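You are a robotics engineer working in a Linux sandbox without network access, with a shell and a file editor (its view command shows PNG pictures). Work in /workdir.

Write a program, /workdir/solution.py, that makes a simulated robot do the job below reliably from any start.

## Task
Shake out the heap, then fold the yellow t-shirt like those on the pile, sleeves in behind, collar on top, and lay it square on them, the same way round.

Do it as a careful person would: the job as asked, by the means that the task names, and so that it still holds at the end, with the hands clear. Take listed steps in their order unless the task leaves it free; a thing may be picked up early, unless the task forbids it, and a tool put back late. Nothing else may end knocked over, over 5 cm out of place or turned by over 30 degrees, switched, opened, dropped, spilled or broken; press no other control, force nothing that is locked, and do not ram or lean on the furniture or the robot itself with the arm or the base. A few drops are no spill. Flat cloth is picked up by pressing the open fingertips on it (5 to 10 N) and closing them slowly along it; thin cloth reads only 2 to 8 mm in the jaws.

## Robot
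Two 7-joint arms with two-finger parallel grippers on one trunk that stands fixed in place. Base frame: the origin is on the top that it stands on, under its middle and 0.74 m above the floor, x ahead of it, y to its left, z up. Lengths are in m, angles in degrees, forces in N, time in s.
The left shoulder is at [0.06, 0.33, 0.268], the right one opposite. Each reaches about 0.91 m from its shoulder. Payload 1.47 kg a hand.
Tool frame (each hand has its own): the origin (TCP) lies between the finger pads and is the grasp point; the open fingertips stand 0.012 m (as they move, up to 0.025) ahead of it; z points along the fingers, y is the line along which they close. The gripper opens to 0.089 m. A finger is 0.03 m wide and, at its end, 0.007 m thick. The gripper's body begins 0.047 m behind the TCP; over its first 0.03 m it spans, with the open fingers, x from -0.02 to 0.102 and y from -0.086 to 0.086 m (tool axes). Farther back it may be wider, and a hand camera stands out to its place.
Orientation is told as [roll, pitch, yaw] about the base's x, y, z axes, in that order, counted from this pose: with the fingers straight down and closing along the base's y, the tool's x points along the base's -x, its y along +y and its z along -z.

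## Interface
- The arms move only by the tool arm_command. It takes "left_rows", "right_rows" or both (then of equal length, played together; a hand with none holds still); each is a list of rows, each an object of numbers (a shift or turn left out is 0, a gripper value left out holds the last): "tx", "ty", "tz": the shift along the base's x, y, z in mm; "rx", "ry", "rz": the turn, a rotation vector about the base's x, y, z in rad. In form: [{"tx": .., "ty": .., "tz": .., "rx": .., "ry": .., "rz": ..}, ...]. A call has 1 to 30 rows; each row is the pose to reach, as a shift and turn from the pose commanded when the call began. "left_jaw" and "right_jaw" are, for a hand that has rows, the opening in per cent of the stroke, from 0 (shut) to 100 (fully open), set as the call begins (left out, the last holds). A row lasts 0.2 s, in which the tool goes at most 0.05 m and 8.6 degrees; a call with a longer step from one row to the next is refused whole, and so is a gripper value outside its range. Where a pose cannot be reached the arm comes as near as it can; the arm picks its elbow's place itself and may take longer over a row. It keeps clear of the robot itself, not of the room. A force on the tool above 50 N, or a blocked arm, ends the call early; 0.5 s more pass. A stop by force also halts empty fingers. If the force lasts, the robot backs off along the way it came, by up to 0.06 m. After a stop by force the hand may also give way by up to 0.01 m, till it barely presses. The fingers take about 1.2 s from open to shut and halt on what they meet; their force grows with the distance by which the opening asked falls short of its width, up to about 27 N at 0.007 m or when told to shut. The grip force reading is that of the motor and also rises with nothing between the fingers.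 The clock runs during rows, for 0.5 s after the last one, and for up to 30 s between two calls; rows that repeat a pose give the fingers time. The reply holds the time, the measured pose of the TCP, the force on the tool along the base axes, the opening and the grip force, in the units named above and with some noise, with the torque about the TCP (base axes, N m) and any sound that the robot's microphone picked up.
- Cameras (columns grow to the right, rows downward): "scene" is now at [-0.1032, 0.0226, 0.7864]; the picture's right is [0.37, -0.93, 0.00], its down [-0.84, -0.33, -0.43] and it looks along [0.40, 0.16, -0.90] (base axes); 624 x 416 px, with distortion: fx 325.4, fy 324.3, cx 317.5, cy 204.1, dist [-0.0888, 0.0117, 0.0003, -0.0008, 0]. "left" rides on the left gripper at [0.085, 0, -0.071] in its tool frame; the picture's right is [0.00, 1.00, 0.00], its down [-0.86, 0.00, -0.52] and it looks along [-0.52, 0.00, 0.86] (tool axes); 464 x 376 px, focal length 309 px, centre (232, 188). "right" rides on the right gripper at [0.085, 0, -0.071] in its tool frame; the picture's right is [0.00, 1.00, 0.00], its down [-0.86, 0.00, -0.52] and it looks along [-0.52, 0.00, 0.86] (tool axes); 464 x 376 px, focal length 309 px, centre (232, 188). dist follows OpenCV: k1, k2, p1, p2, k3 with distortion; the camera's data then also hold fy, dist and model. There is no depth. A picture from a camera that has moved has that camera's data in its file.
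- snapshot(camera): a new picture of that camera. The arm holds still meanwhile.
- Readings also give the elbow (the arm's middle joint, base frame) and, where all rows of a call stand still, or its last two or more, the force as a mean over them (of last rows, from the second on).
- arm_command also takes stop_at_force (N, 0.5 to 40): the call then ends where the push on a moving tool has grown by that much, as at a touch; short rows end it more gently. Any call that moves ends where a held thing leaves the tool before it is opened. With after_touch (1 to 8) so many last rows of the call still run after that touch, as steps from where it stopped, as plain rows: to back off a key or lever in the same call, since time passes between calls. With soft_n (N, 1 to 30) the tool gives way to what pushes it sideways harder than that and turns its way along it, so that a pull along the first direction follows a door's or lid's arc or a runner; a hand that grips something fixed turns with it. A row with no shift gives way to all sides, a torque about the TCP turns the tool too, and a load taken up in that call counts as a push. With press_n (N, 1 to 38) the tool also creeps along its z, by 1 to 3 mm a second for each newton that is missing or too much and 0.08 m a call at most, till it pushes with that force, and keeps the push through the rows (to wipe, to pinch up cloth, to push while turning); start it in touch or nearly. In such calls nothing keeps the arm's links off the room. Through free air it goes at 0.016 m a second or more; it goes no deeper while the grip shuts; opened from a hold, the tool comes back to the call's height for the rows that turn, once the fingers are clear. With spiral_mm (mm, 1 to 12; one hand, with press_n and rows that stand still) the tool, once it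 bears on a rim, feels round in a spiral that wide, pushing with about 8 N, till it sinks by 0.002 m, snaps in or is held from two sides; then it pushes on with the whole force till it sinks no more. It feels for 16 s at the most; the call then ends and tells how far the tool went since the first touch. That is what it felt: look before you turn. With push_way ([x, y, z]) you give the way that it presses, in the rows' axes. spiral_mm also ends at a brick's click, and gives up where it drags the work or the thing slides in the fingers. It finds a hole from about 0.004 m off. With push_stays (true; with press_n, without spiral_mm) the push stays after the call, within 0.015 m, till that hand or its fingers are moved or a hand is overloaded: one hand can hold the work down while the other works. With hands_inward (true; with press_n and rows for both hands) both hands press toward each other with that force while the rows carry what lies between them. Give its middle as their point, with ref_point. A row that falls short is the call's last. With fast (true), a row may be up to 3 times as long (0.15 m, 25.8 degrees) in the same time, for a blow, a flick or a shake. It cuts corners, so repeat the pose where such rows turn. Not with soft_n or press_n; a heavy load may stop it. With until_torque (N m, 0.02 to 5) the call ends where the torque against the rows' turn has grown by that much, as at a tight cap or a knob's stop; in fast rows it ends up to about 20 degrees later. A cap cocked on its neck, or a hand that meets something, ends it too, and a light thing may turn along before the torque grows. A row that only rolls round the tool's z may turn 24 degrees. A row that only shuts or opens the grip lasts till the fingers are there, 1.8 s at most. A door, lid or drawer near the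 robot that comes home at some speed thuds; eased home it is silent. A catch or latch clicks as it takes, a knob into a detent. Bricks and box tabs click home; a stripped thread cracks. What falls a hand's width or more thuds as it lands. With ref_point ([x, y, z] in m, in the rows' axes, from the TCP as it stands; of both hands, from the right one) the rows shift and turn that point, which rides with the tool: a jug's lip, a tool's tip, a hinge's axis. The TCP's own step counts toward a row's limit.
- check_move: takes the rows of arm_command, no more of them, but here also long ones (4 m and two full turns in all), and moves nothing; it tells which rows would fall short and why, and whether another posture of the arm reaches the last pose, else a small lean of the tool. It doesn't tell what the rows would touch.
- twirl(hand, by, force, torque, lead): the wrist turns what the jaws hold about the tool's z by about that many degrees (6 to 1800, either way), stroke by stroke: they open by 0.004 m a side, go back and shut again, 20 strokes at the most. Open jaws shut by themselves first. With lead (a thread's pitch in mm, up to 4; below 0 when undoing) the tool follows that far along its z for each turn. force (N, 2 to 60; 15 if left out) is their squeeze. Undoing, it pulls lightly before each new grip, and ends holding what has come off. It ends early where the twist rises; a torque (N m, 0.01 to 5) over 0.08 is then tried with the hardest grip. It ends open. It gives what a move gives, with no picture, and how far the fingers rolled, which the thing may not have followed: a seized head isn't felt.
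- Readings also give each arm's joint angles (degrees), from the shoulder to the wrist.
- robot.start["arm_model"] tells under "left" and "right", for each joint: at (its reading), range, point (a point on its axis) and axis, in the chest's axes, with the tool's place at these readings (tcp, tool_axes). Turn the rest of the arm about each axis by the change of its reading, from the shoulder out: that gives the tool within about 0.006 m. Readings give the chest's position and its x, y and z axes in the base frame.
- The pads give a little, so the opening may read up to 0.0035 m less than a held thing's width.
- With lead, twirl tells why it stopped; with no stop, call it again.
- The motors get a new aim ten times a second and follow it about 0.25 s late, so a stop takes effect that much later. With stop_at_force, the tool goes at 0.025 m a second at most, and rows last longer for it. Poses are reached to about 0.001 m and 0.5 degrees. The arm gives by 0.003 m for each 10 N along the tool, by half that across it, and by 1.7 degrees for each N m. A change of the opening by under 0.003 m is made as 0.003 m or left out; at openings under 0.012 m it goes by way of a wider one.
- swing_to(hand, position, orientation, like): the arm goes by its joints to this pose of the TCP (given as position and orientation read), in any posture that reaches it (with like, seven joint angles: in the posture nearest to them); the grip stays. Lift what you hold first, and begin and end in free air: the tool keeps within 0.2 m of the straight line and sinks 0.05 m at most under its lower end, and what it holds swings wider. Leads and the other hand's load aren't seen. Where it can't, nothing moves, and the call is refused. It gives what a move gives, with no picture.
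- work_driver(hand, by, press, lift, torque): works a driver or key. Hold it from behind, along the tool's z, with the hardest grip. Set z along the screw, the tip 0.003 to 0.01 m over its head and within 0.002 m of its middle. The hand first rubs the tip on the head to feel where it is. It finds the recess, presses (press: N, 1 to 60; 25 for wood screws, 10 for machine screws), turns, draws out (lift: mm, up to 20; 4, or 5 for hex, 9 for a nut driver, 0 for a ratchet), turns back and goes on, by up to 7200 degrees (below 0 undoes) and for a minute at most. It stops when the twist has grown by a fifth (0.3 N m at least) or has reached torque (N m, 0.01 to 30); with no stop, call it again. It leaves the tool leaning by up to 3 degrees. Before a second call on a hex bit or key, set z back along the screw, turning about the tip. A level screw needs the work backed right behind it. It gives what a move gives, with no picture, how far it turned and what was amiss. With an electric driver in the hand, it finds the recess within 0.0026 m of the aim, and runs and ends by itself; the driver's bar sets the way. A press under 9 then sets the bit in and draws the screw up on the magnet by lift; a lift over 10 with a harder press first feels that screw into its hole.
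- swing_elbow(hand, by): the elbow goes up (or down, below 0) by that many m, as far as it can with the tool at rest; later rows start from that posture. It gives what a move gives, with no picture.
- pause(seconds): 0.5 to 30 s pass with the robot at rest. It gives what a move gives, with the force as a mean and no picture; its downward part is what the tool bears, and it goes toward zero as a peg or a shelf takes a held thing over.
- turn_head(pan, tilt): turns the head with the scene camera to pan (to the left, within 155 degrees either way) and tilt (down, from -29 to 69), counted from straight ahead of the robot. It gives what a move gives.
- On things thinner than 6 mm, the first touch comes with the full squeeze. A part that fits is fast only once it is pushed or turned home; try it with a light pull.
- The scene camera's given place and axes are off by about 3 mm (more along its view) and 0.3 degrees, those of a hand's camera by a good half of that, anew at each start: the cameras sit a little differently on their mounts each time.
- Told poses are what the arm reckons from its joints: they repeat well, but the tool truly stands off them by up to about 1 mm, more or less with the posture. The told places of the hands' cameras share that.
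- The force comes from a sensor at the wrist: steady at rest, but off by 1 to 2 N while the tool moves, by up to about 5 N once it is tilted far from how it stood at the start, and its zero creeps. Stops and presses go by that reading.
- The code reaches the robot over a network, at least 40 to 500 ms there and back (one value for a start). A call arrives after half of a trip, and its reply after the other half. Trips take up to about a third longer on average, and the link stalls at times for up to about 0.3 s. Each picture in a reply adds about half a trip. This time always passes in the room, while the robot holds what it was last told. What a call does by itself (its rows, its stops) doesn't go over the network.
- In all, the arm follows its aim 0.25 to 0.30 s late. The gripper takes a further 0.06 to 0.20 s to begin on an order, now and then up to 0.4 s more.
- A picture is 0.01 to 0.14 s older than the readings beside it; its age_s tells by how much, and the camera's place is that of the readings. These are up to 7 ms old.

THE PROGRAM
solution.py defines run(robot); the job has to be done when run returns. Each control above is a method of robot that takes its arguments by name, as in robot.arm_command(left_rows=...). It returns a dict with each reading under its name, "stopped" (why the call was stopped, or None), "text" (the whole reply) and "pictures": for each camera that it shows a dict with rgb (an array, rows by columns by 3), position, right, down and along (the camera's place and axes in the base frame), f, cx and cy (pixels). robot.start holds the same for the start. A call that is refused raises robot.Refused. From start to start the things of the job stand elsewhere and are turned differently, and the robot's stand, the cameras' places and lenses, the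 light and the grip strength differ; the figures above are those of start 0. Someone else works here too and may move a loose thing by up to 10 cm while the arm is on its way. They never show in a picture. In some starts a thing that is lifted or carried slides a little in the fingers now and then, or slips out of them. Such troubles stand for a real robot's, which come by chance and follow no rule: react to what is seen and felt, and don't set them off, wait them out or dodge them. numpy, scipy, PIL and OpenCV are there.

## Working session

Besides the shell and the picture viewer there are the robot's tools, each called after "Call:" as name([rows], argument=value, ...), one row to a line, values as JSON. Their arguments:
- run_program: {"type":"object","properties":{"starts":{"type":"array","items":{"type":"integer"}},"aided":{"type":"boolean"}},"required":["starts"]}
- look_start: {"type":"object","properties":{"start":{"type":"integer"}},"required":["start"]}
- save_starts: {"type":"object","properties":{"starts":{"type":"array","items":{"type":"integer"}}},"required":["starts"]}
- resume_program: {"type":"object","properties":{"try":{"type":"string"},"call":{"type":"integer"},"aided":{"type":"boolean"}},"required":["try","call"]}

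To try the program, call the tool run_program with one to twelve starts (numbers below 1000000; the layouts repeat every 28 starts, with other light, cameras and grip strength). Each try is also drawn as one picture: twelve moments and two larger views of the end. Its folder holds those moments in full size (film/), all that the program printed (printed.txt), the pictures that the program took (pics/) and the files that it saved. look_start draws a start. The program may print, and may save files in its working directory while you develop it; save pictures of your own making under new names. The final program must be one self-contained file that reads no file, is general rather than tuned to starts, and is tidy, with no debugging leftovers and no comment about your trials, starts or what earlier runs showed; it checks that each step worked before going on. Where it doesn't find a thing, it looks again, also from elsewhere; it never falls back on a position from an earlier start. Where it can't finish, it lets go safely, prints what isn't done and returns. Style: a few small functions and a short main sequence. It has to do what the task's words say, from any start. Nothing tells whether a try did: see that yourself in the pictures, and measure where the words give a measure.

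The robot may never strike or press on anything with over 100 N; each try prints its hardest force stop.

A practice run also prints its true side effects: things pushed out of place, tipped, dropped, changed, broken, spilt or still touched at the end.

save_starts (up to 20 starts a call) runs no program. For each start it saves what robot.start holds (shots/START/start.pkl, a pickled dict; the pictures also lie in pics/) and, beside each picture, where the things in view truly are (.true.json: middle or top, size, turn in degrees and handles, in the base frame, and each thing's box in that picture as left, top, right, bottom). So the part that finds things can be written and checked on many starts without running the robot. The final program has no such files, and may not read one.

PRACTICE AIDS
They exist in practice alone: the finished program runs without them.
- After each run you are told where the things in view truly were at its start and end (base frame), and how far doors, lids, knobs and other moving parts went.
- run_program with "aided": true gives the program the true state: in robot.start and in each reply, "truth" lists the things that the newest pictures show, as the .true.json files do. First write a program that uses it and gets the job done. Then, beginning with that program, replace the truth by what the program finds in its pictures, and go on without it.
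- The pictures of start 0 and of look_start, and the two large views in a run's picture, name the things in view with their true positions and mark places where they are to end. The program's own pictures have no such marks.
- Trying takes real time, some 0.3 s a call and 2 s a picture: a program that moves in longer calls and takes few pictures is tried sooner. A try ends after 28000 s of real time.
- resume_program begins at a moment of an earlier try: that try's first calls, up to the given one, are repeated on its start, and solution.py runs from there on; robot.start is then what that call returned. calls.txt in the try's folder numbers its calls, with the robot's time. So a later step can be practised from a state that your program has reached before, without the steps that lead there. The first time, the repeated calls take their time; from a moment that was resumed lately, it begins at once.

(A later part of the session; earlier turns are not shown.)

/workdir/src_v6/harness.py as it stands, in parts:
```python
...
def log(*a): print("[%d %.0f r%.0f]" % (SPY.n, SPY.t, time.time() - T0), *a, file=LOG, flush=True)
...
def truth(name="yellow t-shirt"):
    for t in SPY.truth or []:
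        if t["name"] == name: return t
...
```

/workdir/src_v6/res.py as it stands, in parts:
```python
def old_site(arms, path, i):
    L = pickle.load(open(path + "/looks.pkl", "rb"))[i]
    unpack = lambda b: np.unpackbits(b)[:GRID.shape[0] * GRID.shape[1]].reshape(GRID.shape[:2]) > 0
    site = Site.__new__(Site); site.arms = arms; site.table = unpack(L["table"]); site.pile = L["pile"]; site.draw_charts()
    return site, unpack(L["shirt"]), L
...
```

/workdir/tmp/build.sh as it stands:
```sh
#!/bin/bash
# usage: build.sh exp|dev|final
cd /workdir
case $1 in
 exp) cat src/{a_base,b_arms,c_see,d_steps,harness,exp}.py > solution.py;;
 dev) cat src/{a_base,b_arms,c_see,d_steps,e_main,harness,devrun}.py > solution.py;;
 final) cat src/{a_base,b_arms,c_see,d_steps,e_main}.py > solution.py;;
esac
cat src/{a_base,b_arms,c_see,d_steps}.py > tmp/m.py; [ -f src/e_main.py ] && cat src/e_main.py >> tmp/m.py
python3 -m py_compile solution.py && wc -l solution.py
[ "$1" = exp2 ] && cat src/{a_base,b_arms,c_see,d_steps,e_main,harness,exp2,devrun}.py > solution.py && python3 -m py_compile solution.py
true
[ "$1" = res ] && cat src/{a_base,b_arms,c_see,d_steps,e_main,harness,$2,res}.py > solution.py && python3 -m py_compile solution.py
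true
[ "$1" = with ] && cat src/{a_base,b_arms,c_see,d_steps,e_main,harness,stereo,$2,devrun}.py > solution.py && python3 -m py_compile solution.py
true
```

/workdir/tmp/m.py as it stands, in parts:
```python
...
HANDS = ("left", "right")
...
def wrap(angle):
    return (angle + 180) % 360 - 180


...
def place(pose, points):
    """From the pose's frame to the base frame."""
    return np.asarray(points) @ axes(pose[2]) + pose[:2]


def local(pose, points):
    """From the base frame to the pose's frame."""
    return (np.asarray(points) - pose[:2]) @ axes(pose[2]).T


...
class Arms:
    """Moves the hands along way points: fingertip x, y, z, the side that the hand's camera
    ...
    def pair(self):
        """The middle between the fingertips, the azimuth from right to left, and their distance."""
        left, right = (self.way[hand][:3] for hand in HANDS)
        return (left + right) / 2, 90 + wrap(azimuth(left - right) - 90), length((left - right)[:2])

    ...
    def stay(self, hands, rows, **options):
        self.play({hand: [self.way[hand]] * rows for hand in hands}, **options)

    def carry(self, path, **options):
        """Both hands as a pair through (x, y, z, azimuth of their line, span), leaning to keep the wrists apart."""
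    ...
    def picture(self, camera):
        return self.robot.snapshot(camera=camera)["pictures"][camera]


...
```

View /workdir/tmp/b.png

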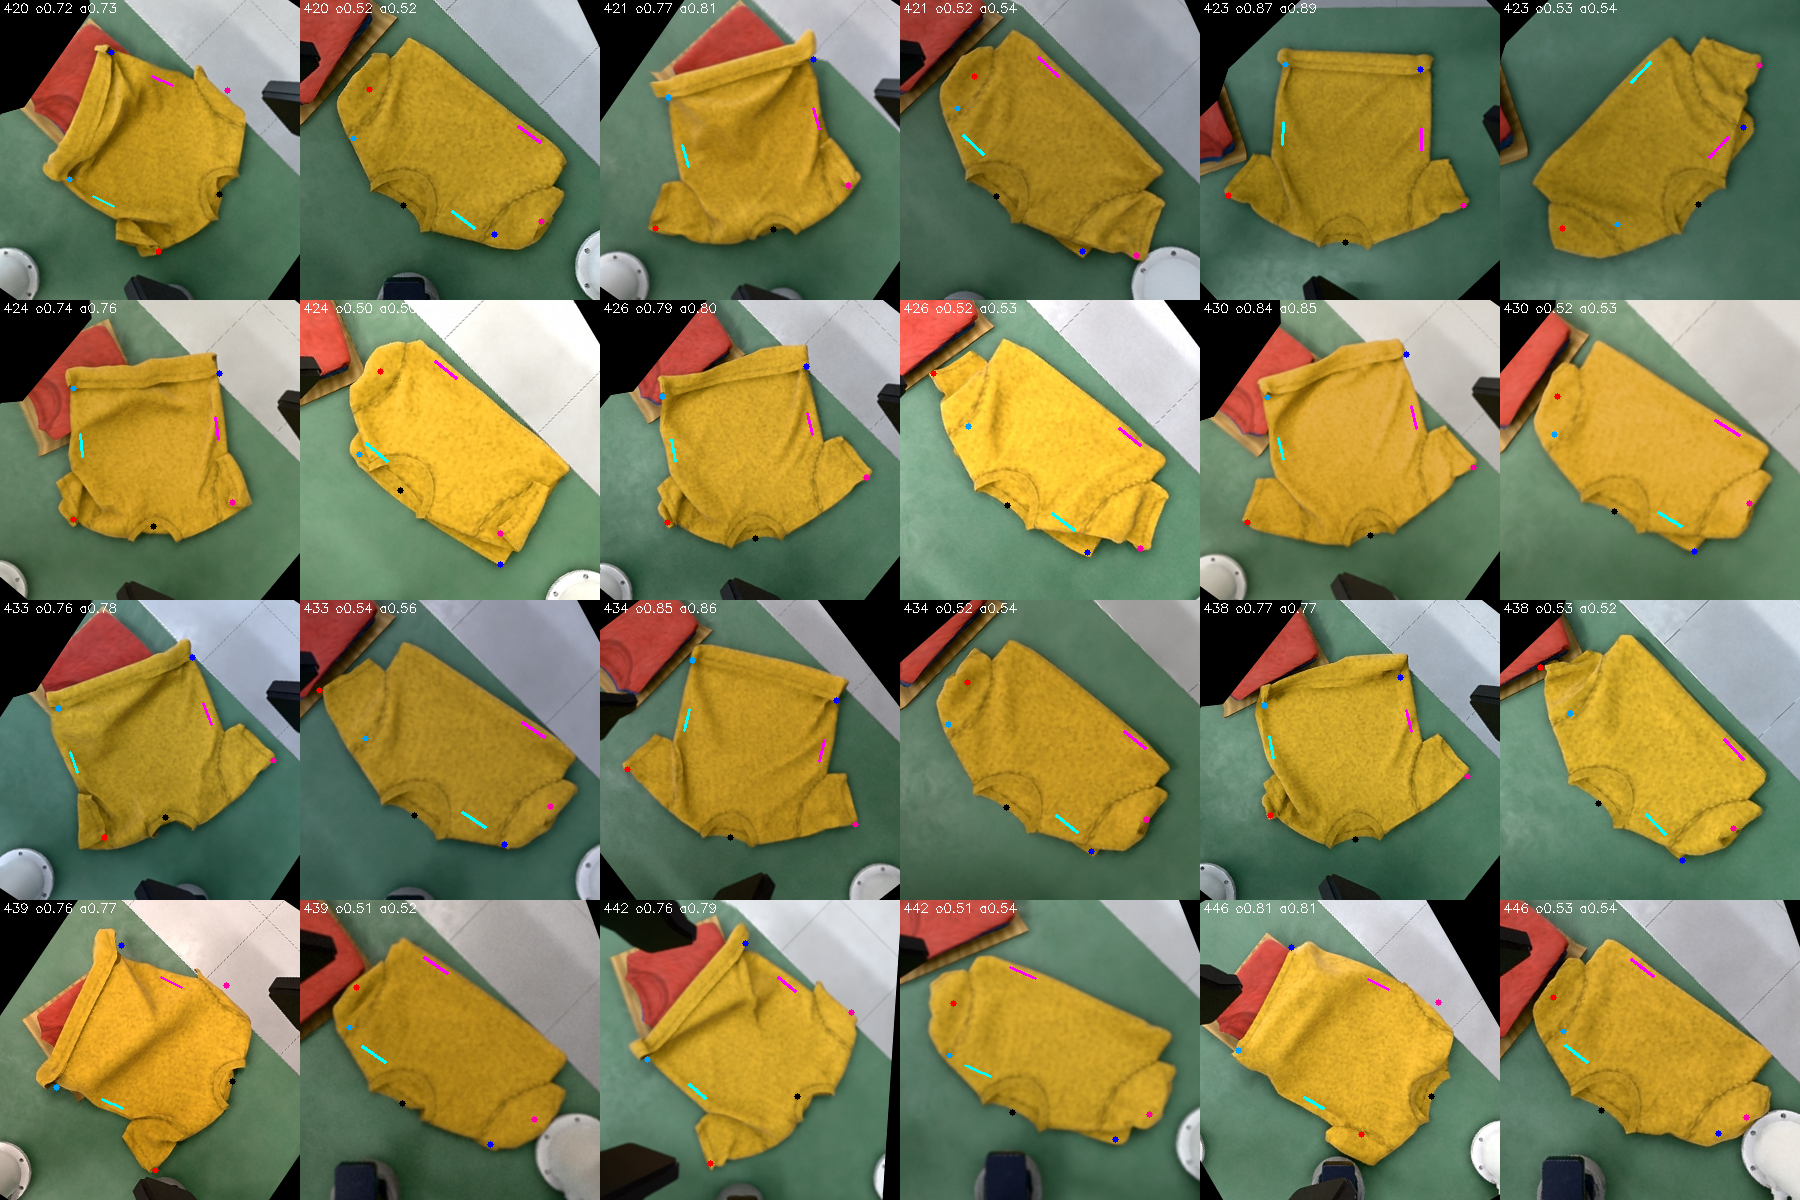

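View /workdir/tmp/a.png

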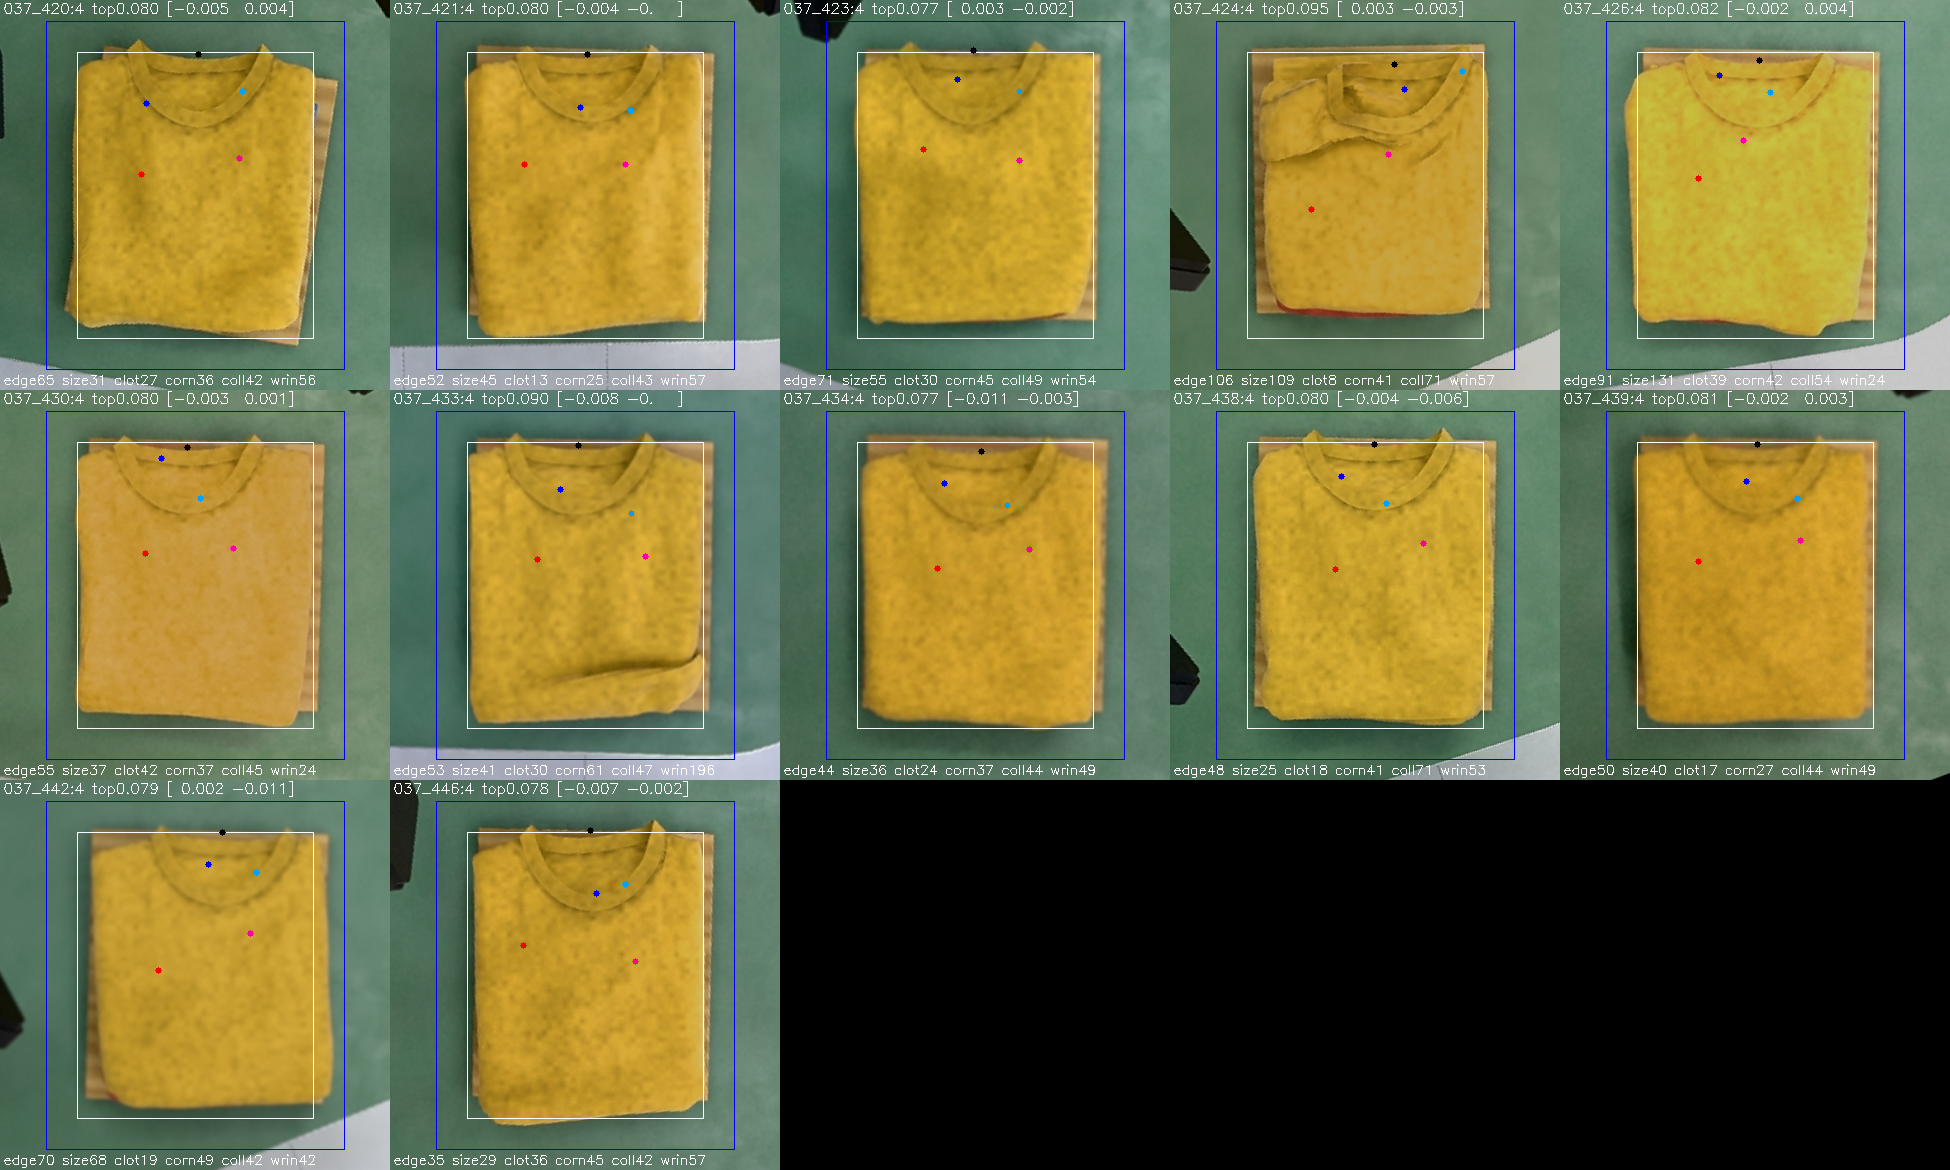

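```bash
cd /workdir; cat > tmp/t_land.py <<'E'
import sys,glob,re; sys.path.insert(0,'/workdir/tmp')
from looks import *
for pat in sys.argv[1:]:
  for d in sorted(glob.glob('/workdir/runs/'+pat)):
    Ls=pickle.load(open(d+'/looks.pkl','rb')); txt=open(d+'/log.txt').read().split(' LOOK ')[1:]
    g=re.search(r'plan_lay -> \[\[([^\]]*)\]',txt[1]); pose=np.array(eval(g.group(1)))
    t=[t for t in Ls[2]['truth'] if t['name']=='yellow t-shirt'][0]
    n=local(pose,t['neck'][:2]); h=local(pose,np.array(t['own_corners'])[:2,:2])
    z=re.search(r'before let_go l \[([^\]]*)\]',txt[1]).group(1).split(',')[2]
    P=Ls[2]['pinches']
    print(d[-12:],int(d[-3:])%28,pose,'z',z,'neck',n.round(3),'hem',h.round(3).tolist(),'open',t['lies_open'],'pinch',[local(pose,P[k][:2]).round(3).tolist() for k in HANDS], round(wrap(P['left'][2]-pose[2]-180)))
E
python3 tmp/t_land.py '037_start*' '036_start40[01]' '035_start372' '036_start395' '035_start391'; grep -E "LOOK|^\[[0-9]+ [0-9]+ r[0-9]+\] (flaws|SQUARE)" runs/037_start423/log.txt | cut -c1-80; nproc; uptime
```

```text
037_start420 0 [ 0.39  0.18 65.  ] z  0.07 neck [-0.312  0.026] hem [[0.003, -0.14], [-0.028, 0.126]] open 0.72 pinch [[-0.108, 0.138], [-0.113, -0.131]] -1
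037_start421 1 [ 0.49  0.1  15.  ] z  0.07 neck [-0.333  0.006] hem [[-0.026, -0.159], [-0.024, 0.141]] open 0.77 pinch [[-0.146, 0.138], [-0.141, -0.133]] 1
037_start423 3 [ 0.52 -0.03 -5.  ] z  0.01 neck [-0.32  -0.013] hem [[0.039, -0.133], [0.025, 0.137]] open 0.87 pinch [[-0.113, 0.129], [-0.101, -0.147]] 2
037_start424 4 [0.49 0.03 5.  ] z  0.07 neck [-0.304  0.015] hem [[-0.01, -0.144], [-0.014, 0.15]] open 0.74 pinch [[-0.129, 0.143], [-0.12, -0.13]] 2
037_start426 6 [ 0.5   0.07 10.  ] z  0.07 neck [-0.33   0.005] hem [[-0.009, -0.156], [-0.018, 0.138]] open 0.79 pinch [[-0.128, 0.136], [-0.123, -0.142]] 1
037_start430 10 [ 0.49  0.1  15.  ] z  0.07 neck [-0.337  0.004] hem [[-0.007, -0.159], [-0.018, 0.132]] open 0.84 pinch [[-0.125, 0.133], [-0.133, -0.141]] -2
037_start433 13 [ 0.47  0.13 20.  ] z  0.07 neck [-0.297  0.018] hem [[-0.014, -0.142], [-0.018, 0.145]] open 0.76 pinch [[-0.13, 0.153], [-0.13, -0.131]] 0
037_start434 14 [  0.5  -0.1 -15. ] z  0.04 neck [-0.331 -0.007] hem [[-0.012, -0.141], [-0.009, 0.158]] open 0.85 pinch [[-0.126, 0.138], [-0.116, -0.141]] 2
037_start438 18 [ 0.5   0.07 10.  ] z  0.07 neck [-0.327  0.015] hem [[-0.024, -0.13], [-0.031, 0.147]] open 0.77 pinch [[-0.116, 0.147], [-0.111, -0.132]] 1
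037_start439 19 [ 0.38  0.17 65.  ] z  0.07 neck [-0.336 -0.008] hem [[-0.02, -0.16], [-0.023, 0.153]] open 0.76 pinch [[-0.137, 0.135], [-0.142, -0.135]] -1
037_start442 22 [ 0.43  0.1  50.  ] z  0.07 neck [-0.3    0.016] hem [[-0.023, -0.153], [-0.023, 0.152]] open 0.76 pinch [[-0.141, 0.136], [-0.141, -0.142]] 0
037_start446 26 [ 0.38  0.15 60.  ] z  0.07 neck [-0.398  0.01 ] hem [[-0.007, -0.108], [-0.018, 0.123]] open 0.81 pinch [[-0.201, 0.139], [-0.194, -0.131]] 2
036_start400 8 [ 0.58 -0.11 20.  ] z  0.01 neck [-0.413  0.005] hem [[0.009, -0.154], [0.011, 0.15]] open 0.94 pinch [[-0.196, 0.142], [-0.198, -0.144]] 0
036_start401 9 [  0.52  -0.1  -15.  ] z  0.01 neck [-0.334 -0.004] hem [[0.018, -0.148], [0.01, 0.145]] open 0.82 pinch [[-0.127, 0.143], [-0.12, -0.131]] 2
035_start372 8 [ 0.57 -0.12 20.  ] z  0.01 neck [-0.414  0.011] hem [[0.004, -0.143], [0.004, 0.162]] open 0.94 pinch [[-0.196, 0.142], [-0.193, -0.144]] 0
036_start395 3 [ 0.54 -0.03 -5.  ] z  0.01 neck [-0.295  0.028] hem [[0.014, -0.167], [-0.004, 0.128]] open 0.77 pinch [[-0.083, 0.145], [-0.09, -0.13]] -2
035_start391 27 [  0.52  -0.09 -15.  ] z  0.01 neck [-0.323  0.007] hem [[0.008, -0.152], [-0.003, 0.155]] open 0.79 pinch [[-0.118, 0.141], [-0.108, -0.134]] 2
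[11 20 r32] LOOK 0 area 0.21 pile [0.461, 0.33, 199.5] {'top_z': 0.073, 'lies_op
[37 81 r757] LOOK 1 area 0.65 pile [0.461, 0.33, 199.5] {'top_z': 0.027, 'lies_o
[64 135 r1360] LOOK 2 area 0.89 pile [0.461, 0.33, 199.5] {'top_z': 0.03, 'lies_
[89 183 r1745] LOOK 3 area 0.54 pile [0.461, 0.33, 199.5] {'top_z': 0.031, 'lies
[126 257 r2416] LOOK 4 area 0.29 pile [0.461, 0.331, 199.5] {'top_z': 0.077, 'li
[126 257 r2417] flaws -> {'edges': 0.706, 'size': 0.547, 'cloth sticking out': 0
[126 257 r2417] SQUARE {'edges': 0.706, 'size': 0.547, 'cloth sticking out': 0.2
2
 15:06:48 up 15:18,  0 users,  load average: 0.19, 0.06, 0.04
```

```bash
cd /workdir; sed -n '/LOOK 1/,/LOOK 2/p' runs/037_start423/log.txt | cut -c1-330 | grep -v -E "fit_outline|find_seam"; sed -n 44,60p runs/037_start423/calls.txt | cut -c1-200; cat src/res.py; cat src/exp7.py | head -45
```

```text
[37 81 r757] LOOK 1 area 0.65 pile [0.461, 0.33, 199.5] {'top_z': 0.027, 'lies_open': 0.64} [('red', [0.459, 0.33], 199), ('blue', [0.446, 0.331], 197), ('bamb', [0.451, 0.331], 198)]
[37 81 r758] find_flat -> [None, False]
[37 81 r758] choose_corners -> [{'left': [0.266, 0.069], 'right': [0.278, -0.197]}, np.True_]
[37 81 r758] TAKE {'left': [0.266, 0.069, 92.63], 'right': [0.278, -0.197, 92.63]} 90
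[46 99 r965] closed {'left': (0.0045, np.float64(0.003)), 'right': (0.0045, np.float64(0.002))}
[46 99 r965] after pinch l [0.268, 0.068, 0.003, 2.499, 0.408, -0.182] gap=0.0045 F=[1.0, -1.8, 8.0] q=[3, 1, 48, 157, -1, 22, 55] | r [0.28, -0.195, 0.002, 2.701, 0.281, 0.414] gap=0.0045 F=[-0.6, 2.3, 7.7] q=[-17, -20, 61, 169, 42, 27, 1] |
[48 104 r1069]   TEXT swing_elbow ['right hand out of reach, approached as far as the arm can: row 1']
[48 104 r1069] elbows [[2.0, -19.0, 24.0, 83.0], [-26.0, -22.0, 40.0, 81.0]] [[2.0, -18.0, 24.0, 83.0], [-14.0, -19.0, 34.0, 82.0]]
[50 106 r1111] after pull_taut l [0.322, 0.135, 0.497, 2.6, 0.0, 0.0] gap=0.0039 F=[0.2, -2.1, -0.2] q=[2, -19, 24, 84, 8, 114, 30] | r [0.334, -0.135, 0.497, 2.701, 0.0, 0.0] gap=0.0045 F=[0.2, 1.9, -0.8] q=[-14, -20, 34, 82, 12, 114, 20] |
[51 109 r1164] plan_lay -> [[0.52, -0.03, -5.0], 1]
[54 117 r1288] before let_go l [0.532, 0.105, 0.01, -4.847, 0.0, 0.0] gap=0.0039 F=[-0.3, -2.3, 2.0] q=[0, 30, 26, 115, -20, 40, 34] | r [0.508, -0.165, 0.01, -4.746, 0.0, 0.0] gap=0.0039 F=[0.0, 2.3, 0.3] q=[-27, 30, 48, 125, -35, 40, 50] |
[64 135 r1360] LOOK 2 area 0.89 pile [0.461, 0.33, 199.5] {'top_z': 0.03, 'lies_open': 0.87} [('red', [0.459, 0.33], 199), ('blue', [0.446, 0.331], 197), ('bamb', [0.451, 0.331], 198)]
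44 90.3 s arm_command
45 92.9 s arm_command
46 99.2 s arm_command
47 102.5 s arm_command
48 103.6 s swing_elbow
49 104.9 s arm_command
50 105.8 s arm_command
51 108.7 s arm_command
52 110.7 s arm_command
53 113.0 s arm_command
54 117.0 s arm_command
55 118.5 s arm_command
56 119.7 s arm_command
57 120.8 s arm_command
58 122.7 s arm_command
59 124.8 s swing_to
60 127.7 s swing_to

def old_site(arms, path, i):
    L = pickle.load(open(path + "/looks.pkl", "rb"))[i]
    unpack = lambda b: np.unpackbits(b)[:GRID.shape[0] * GRID.shape[1]].reshape(GRID.shape[:2]) > 0
    site = Site.__new__(Site); site.arms = arms; site.table = unpack(L["table"]); site.pile = L["pile"]; site.draw_charts()
    return site, unpack(L["shirt"]), L
def peek(arms, tag, cams=("scene",)):
    for c in cams:
        arms.picture(c)
        log(tag, c, [(t["name"][:10], t["centre"], t.get("yaw")) for t in SPY.truth])
def run(robot):
    global SPY
    SPY = Spy(robot)
    try: main(SPY)
    except (Setback, robot.Refused) as e:
        log(traceback.format_exc()); print("aborted", repr(e))
SHOTS = []
VARS = {
 "base": [(0.06, 0.35, 4), (-0.097, 0.18, 4), (0.012, 0.066, 1), (0.048, 0.028, 0), (0.068, 0.018, 0)],
 "drag": [*WAY_OVER_PILE[:4], (0.011, 0.066, 1), *WAY_OVER_PILE[4:]],
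 "drag2": [(0.08, 0.33, 4), (0.02, 0.24, 4), (-0.105, 0.18, 4), (0.012, 0.066, 1), (0.048, 0.028, 0), (0.068, 0.018, 0)],
 "low": [(0.06, 0.35, 4), (-0.11, 0.165, 4), (-0.07, 0.16, 4), (0.012, 0.07, 1), (0.048, 0.028, 0), (0.068, 0.018, 0)],
}
def lay_on_pile(arms, site, shirt, half):
    site.measure_pile()
    first = collar_hand(site); other = [h for h in HANDS if h != first][0]
    side = min((-1, 1), key=lambda side: lack(-reach_over_pile(site, first, side * CREASE), -0.62, 0.1) + sum(
        at(site.pinch_cost[hand], spot) for hand, spot in zip(HANDS, place(half, crease_spots(side, first)))))
    spots = crease_spots(side, first, extent(shirt.mask, half, 0, side * CREASE, 0.02)[0])
    along = spots[:, 0].mean() - extent(shirt.mask, half, 0, 0, CREASE)[1] / 2 + 0.013
    line = 90 + wrap(site.pile[2] + 90 * SIDE[first] - 180)
    mk = lambda way: [[*place(site.pile, (along, side * across)), PILE_TOP + height, line - side * twist] for across, height, twist in way]
    path = mk(VARS["drag"])
    pinches = {hand: np.array([*place(half, spot), half[2] + 90]) for hand, spot in zip(HANDS, spots)}
    take(arms, site, shirt, pinches, line, [np.array(point[:2]) for point in path], 50, first)
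    middle, start_line, _ = arms.pair()
    inward = -side * unit(half[2] + 90)
    arms.carry([[*middle[:2] + inward * 0.06, middle[2] + 0.2, start_line], [*middle[:2] + inward * 0.08, 0.41]], step=0.03)
    arms.raise_elbows()
    def shot(k, name, tag, hands):
        for h in hands:
            SHOTS.append(dict(k=k, name=name, tag=tag, hand="fold" if h == other else "collar", side=side, pile=site.pile, picture=dict(arms.picture(h)), way=dict(arms.way), truth=truth()))
        pickle.dump(SHOTS, open("shots.pkl", "wb"))
    order = ["drag"] * (1 + (START // 2) % 2)
    for k, name in enumerate(order):
        path = mk(VARS[name])
        arms.carry(path[:1], step=0.03); shake(arms); arms.stay(HANDS, 8)
        arms.carry(path[1:-3], step=0.02); shot(k, name, "turn", [other])
        arms.carry(path[-3:-2], step=0.02); shot(k, name, "late", [other])
        if k < len(order) - 1: arms.carry(mk([(-0.03, 0.2, 4)]), step=0.03)
    arms.carry(path[-2:], step=0.02)
    let_go(arms, side * unit(site.pile[2] + 90))
    arms.park()
    pat_flat(arms, site, -side)
_sq = square_up
def square_up(arms, site, shirt):
    r = _sq(arms, site, shirt); log("SQUARE", r); return True
```

```bash
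cd /workdir; cat > src/exp10.py <<'E'
def main(robot):
    arms = Arms(robot)
    site, _, _ = old_site(arms, "/workdir/runs/037_start423", 1)
    pose = np.array([0.52, -0.03, -5.0])
    def see(tag):
        arms.picture("scene"); t = truth()
        f = lambda p: [*local(pose, np.array(p[:2])).round(3).tolist(), p[2]]
        print(tag, "hands", f([*arms.pair()[0][:2], round(arms.pair()[0][2], 3)]), "neck", f(t["neck"]), "sleeves", [f(c) for c in t["own_corners"][2:]])
    P = lambda a, z: [*place(pose, (a, 0)), z, pose[2] + 90]
    see("stage")
    arms.carry([P(-0.4, 0.497)], step=0.045); see("arrived")
    arms.stay(HANDS, 8); see("rested")
    arms.carry([P(-0.4, 0.42)], step=0.045); see("down")
    for a in (-0.34, -0.28, -0.2, -0.1, 0):
        arms.carry([P(a, max(0.02 - a, 0.01))], step=0.045); see("at")
E
sed -i 's/site = Site.__new__(Site); site.arms = arms;/site = Site.__new__(Site); site.barred = []; site.slid = 0; site.arms = arms;/' src/res.py; bash tmp/build.sh res exp10
```

```text
1157 solution.py
```

Call:
resume_program(try="037_start423", call=51, aided=true)

```text
start 423: the program ran to its end; ended at 123 s after 17 calls; force stops 0; side effects: child tee is still touched; picture: runs/038_start423/film.png
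truly, at the start (base frame, m): yellow t-shirt middle [0.437, -0.016, 0.028], its own corners (two of the hem, then the upper outer ends) [[0.5, -0.033, 0.002], [0.471, 0.054, 0.002], [0.44, 0.08, 0.001], [0.482, -0.098, 0.001]], the middle of its top edge [0.337, 0.003, 0.002], 20% lying open; folded red t-shirt middle [0.459, 0.33, 0.039], turned 109.0 degrees; folded blue t-shirt middle [0.446, 0.331, 0.018], turned 107.0 degrees; bamboo board middle [0.451, 0.331, 0.004], turned 108.0 degrees
truly, at the end (base frame, m): yellow t-shirt middle [0.365, -0.019, 0.007], its own corners (two of the hem, then the upper outer ends) [[0.517, -0.165, 0.029], [0.526, 0.107, 0.015], [0.258, 0.198, 0.006], [0.234, -0.224, 0.002]], the middle of its top edge [0.177, -0.004, 0.004], 79% lying open; folded red t-shirt middle [0.459, 0.33, 0.039], turned 109.0 degrees; bamboo board middle [0.451, 0.331, 0.004], turned 108.0 degrees; folded blue t-shirt middle [0.446, 0.331, 0.018], turned 107.0 degrees
stage hands [-0.194, 0.013, np.float64(0.498)] neck [-0.143, 0.016, 0.115] sleeves [[-0.196, 0.182, 0.171], [-0.142, -0.147, 0.181]]
arrived hands [-0.4, 0.0, np.float64(0.497)] neck [-0.41, -0.003, 0.115] sleeves [[-0.428, 0.175, 0.173], [-0.413, -0.172, 0.181]]
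rested hands [-0.4, 0.0, np.float64(0.497)] neck [-0.375, -0.004, 0.113] sleeves [[-0.428, 0.158, 0.174], [-0.404, -0.169, 0.181]]
down hands [-0.4, 0.0, np.float64(0.42)] neck [-0.367, -0.004, 0.036] sleeves [[-0.407, 0.168, 0.094], [-0.394, -0.168, 0.103]]
at hands [-0.34, 0.0, np.float64(0.36)] neck [-0.37, -0.0, 0.002] sleeves [[-0.295, 0.192, 0.037], [-0.3, -0.179, 0.044]]
at hands [-0.28, 0.0, np.float64(0.3)] neck [-0.365, 0.0, 0.003] sleeves [[-0.314, 0.182, 0.001], [-0.297, -0.199, 0.003]]
at hands [-0.2, -0.0, np.float64(0.22)] neck [-0.365, 0.0, 0.004] sleeves [[-0.313, 0.184, 0.002], [-0.296, -0.199, 0.003]]
at hands [-0.1, 0.0, np.float64(0.12)] neck [-0.365, 0.0, 0.004] sleeves [[-0.306, 0.19, 0.006], [-0.296, -0.2, 0.003]]
at hands [0.0, 0.0, np.float64(0.02)] neck [-0.344, -0.004, 0.004] sleeves [[-0.281, 0.204, 0.006], [-0.268, -0.218, 0.002]]
```

```bash
cd /workdir; ls runs/038_start423/pics | grep png; python3 - <<'E'
import cv2,glob,numpy as np
fs=sorted(glob.glob('/workdir/runs/038_start423/pics/*scene.png'))[-9:]
ims=[cv2.resize(cv2.imread(f)[60:400,200:600],None,fx=1.55,fy=1.55) for f in fs]
cv2.imwrite('/workdir/tmp/a.png',np.vstack([np.hstack(ims[i:i+3]) for i in (0,3,6)]))
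E
```

```text
069_scene.png
071_scene.png
073_scene.png
075_scene.png
077_scene.png
079_scene.png
081_scene.png
083_scene.png
085_scene.png
```

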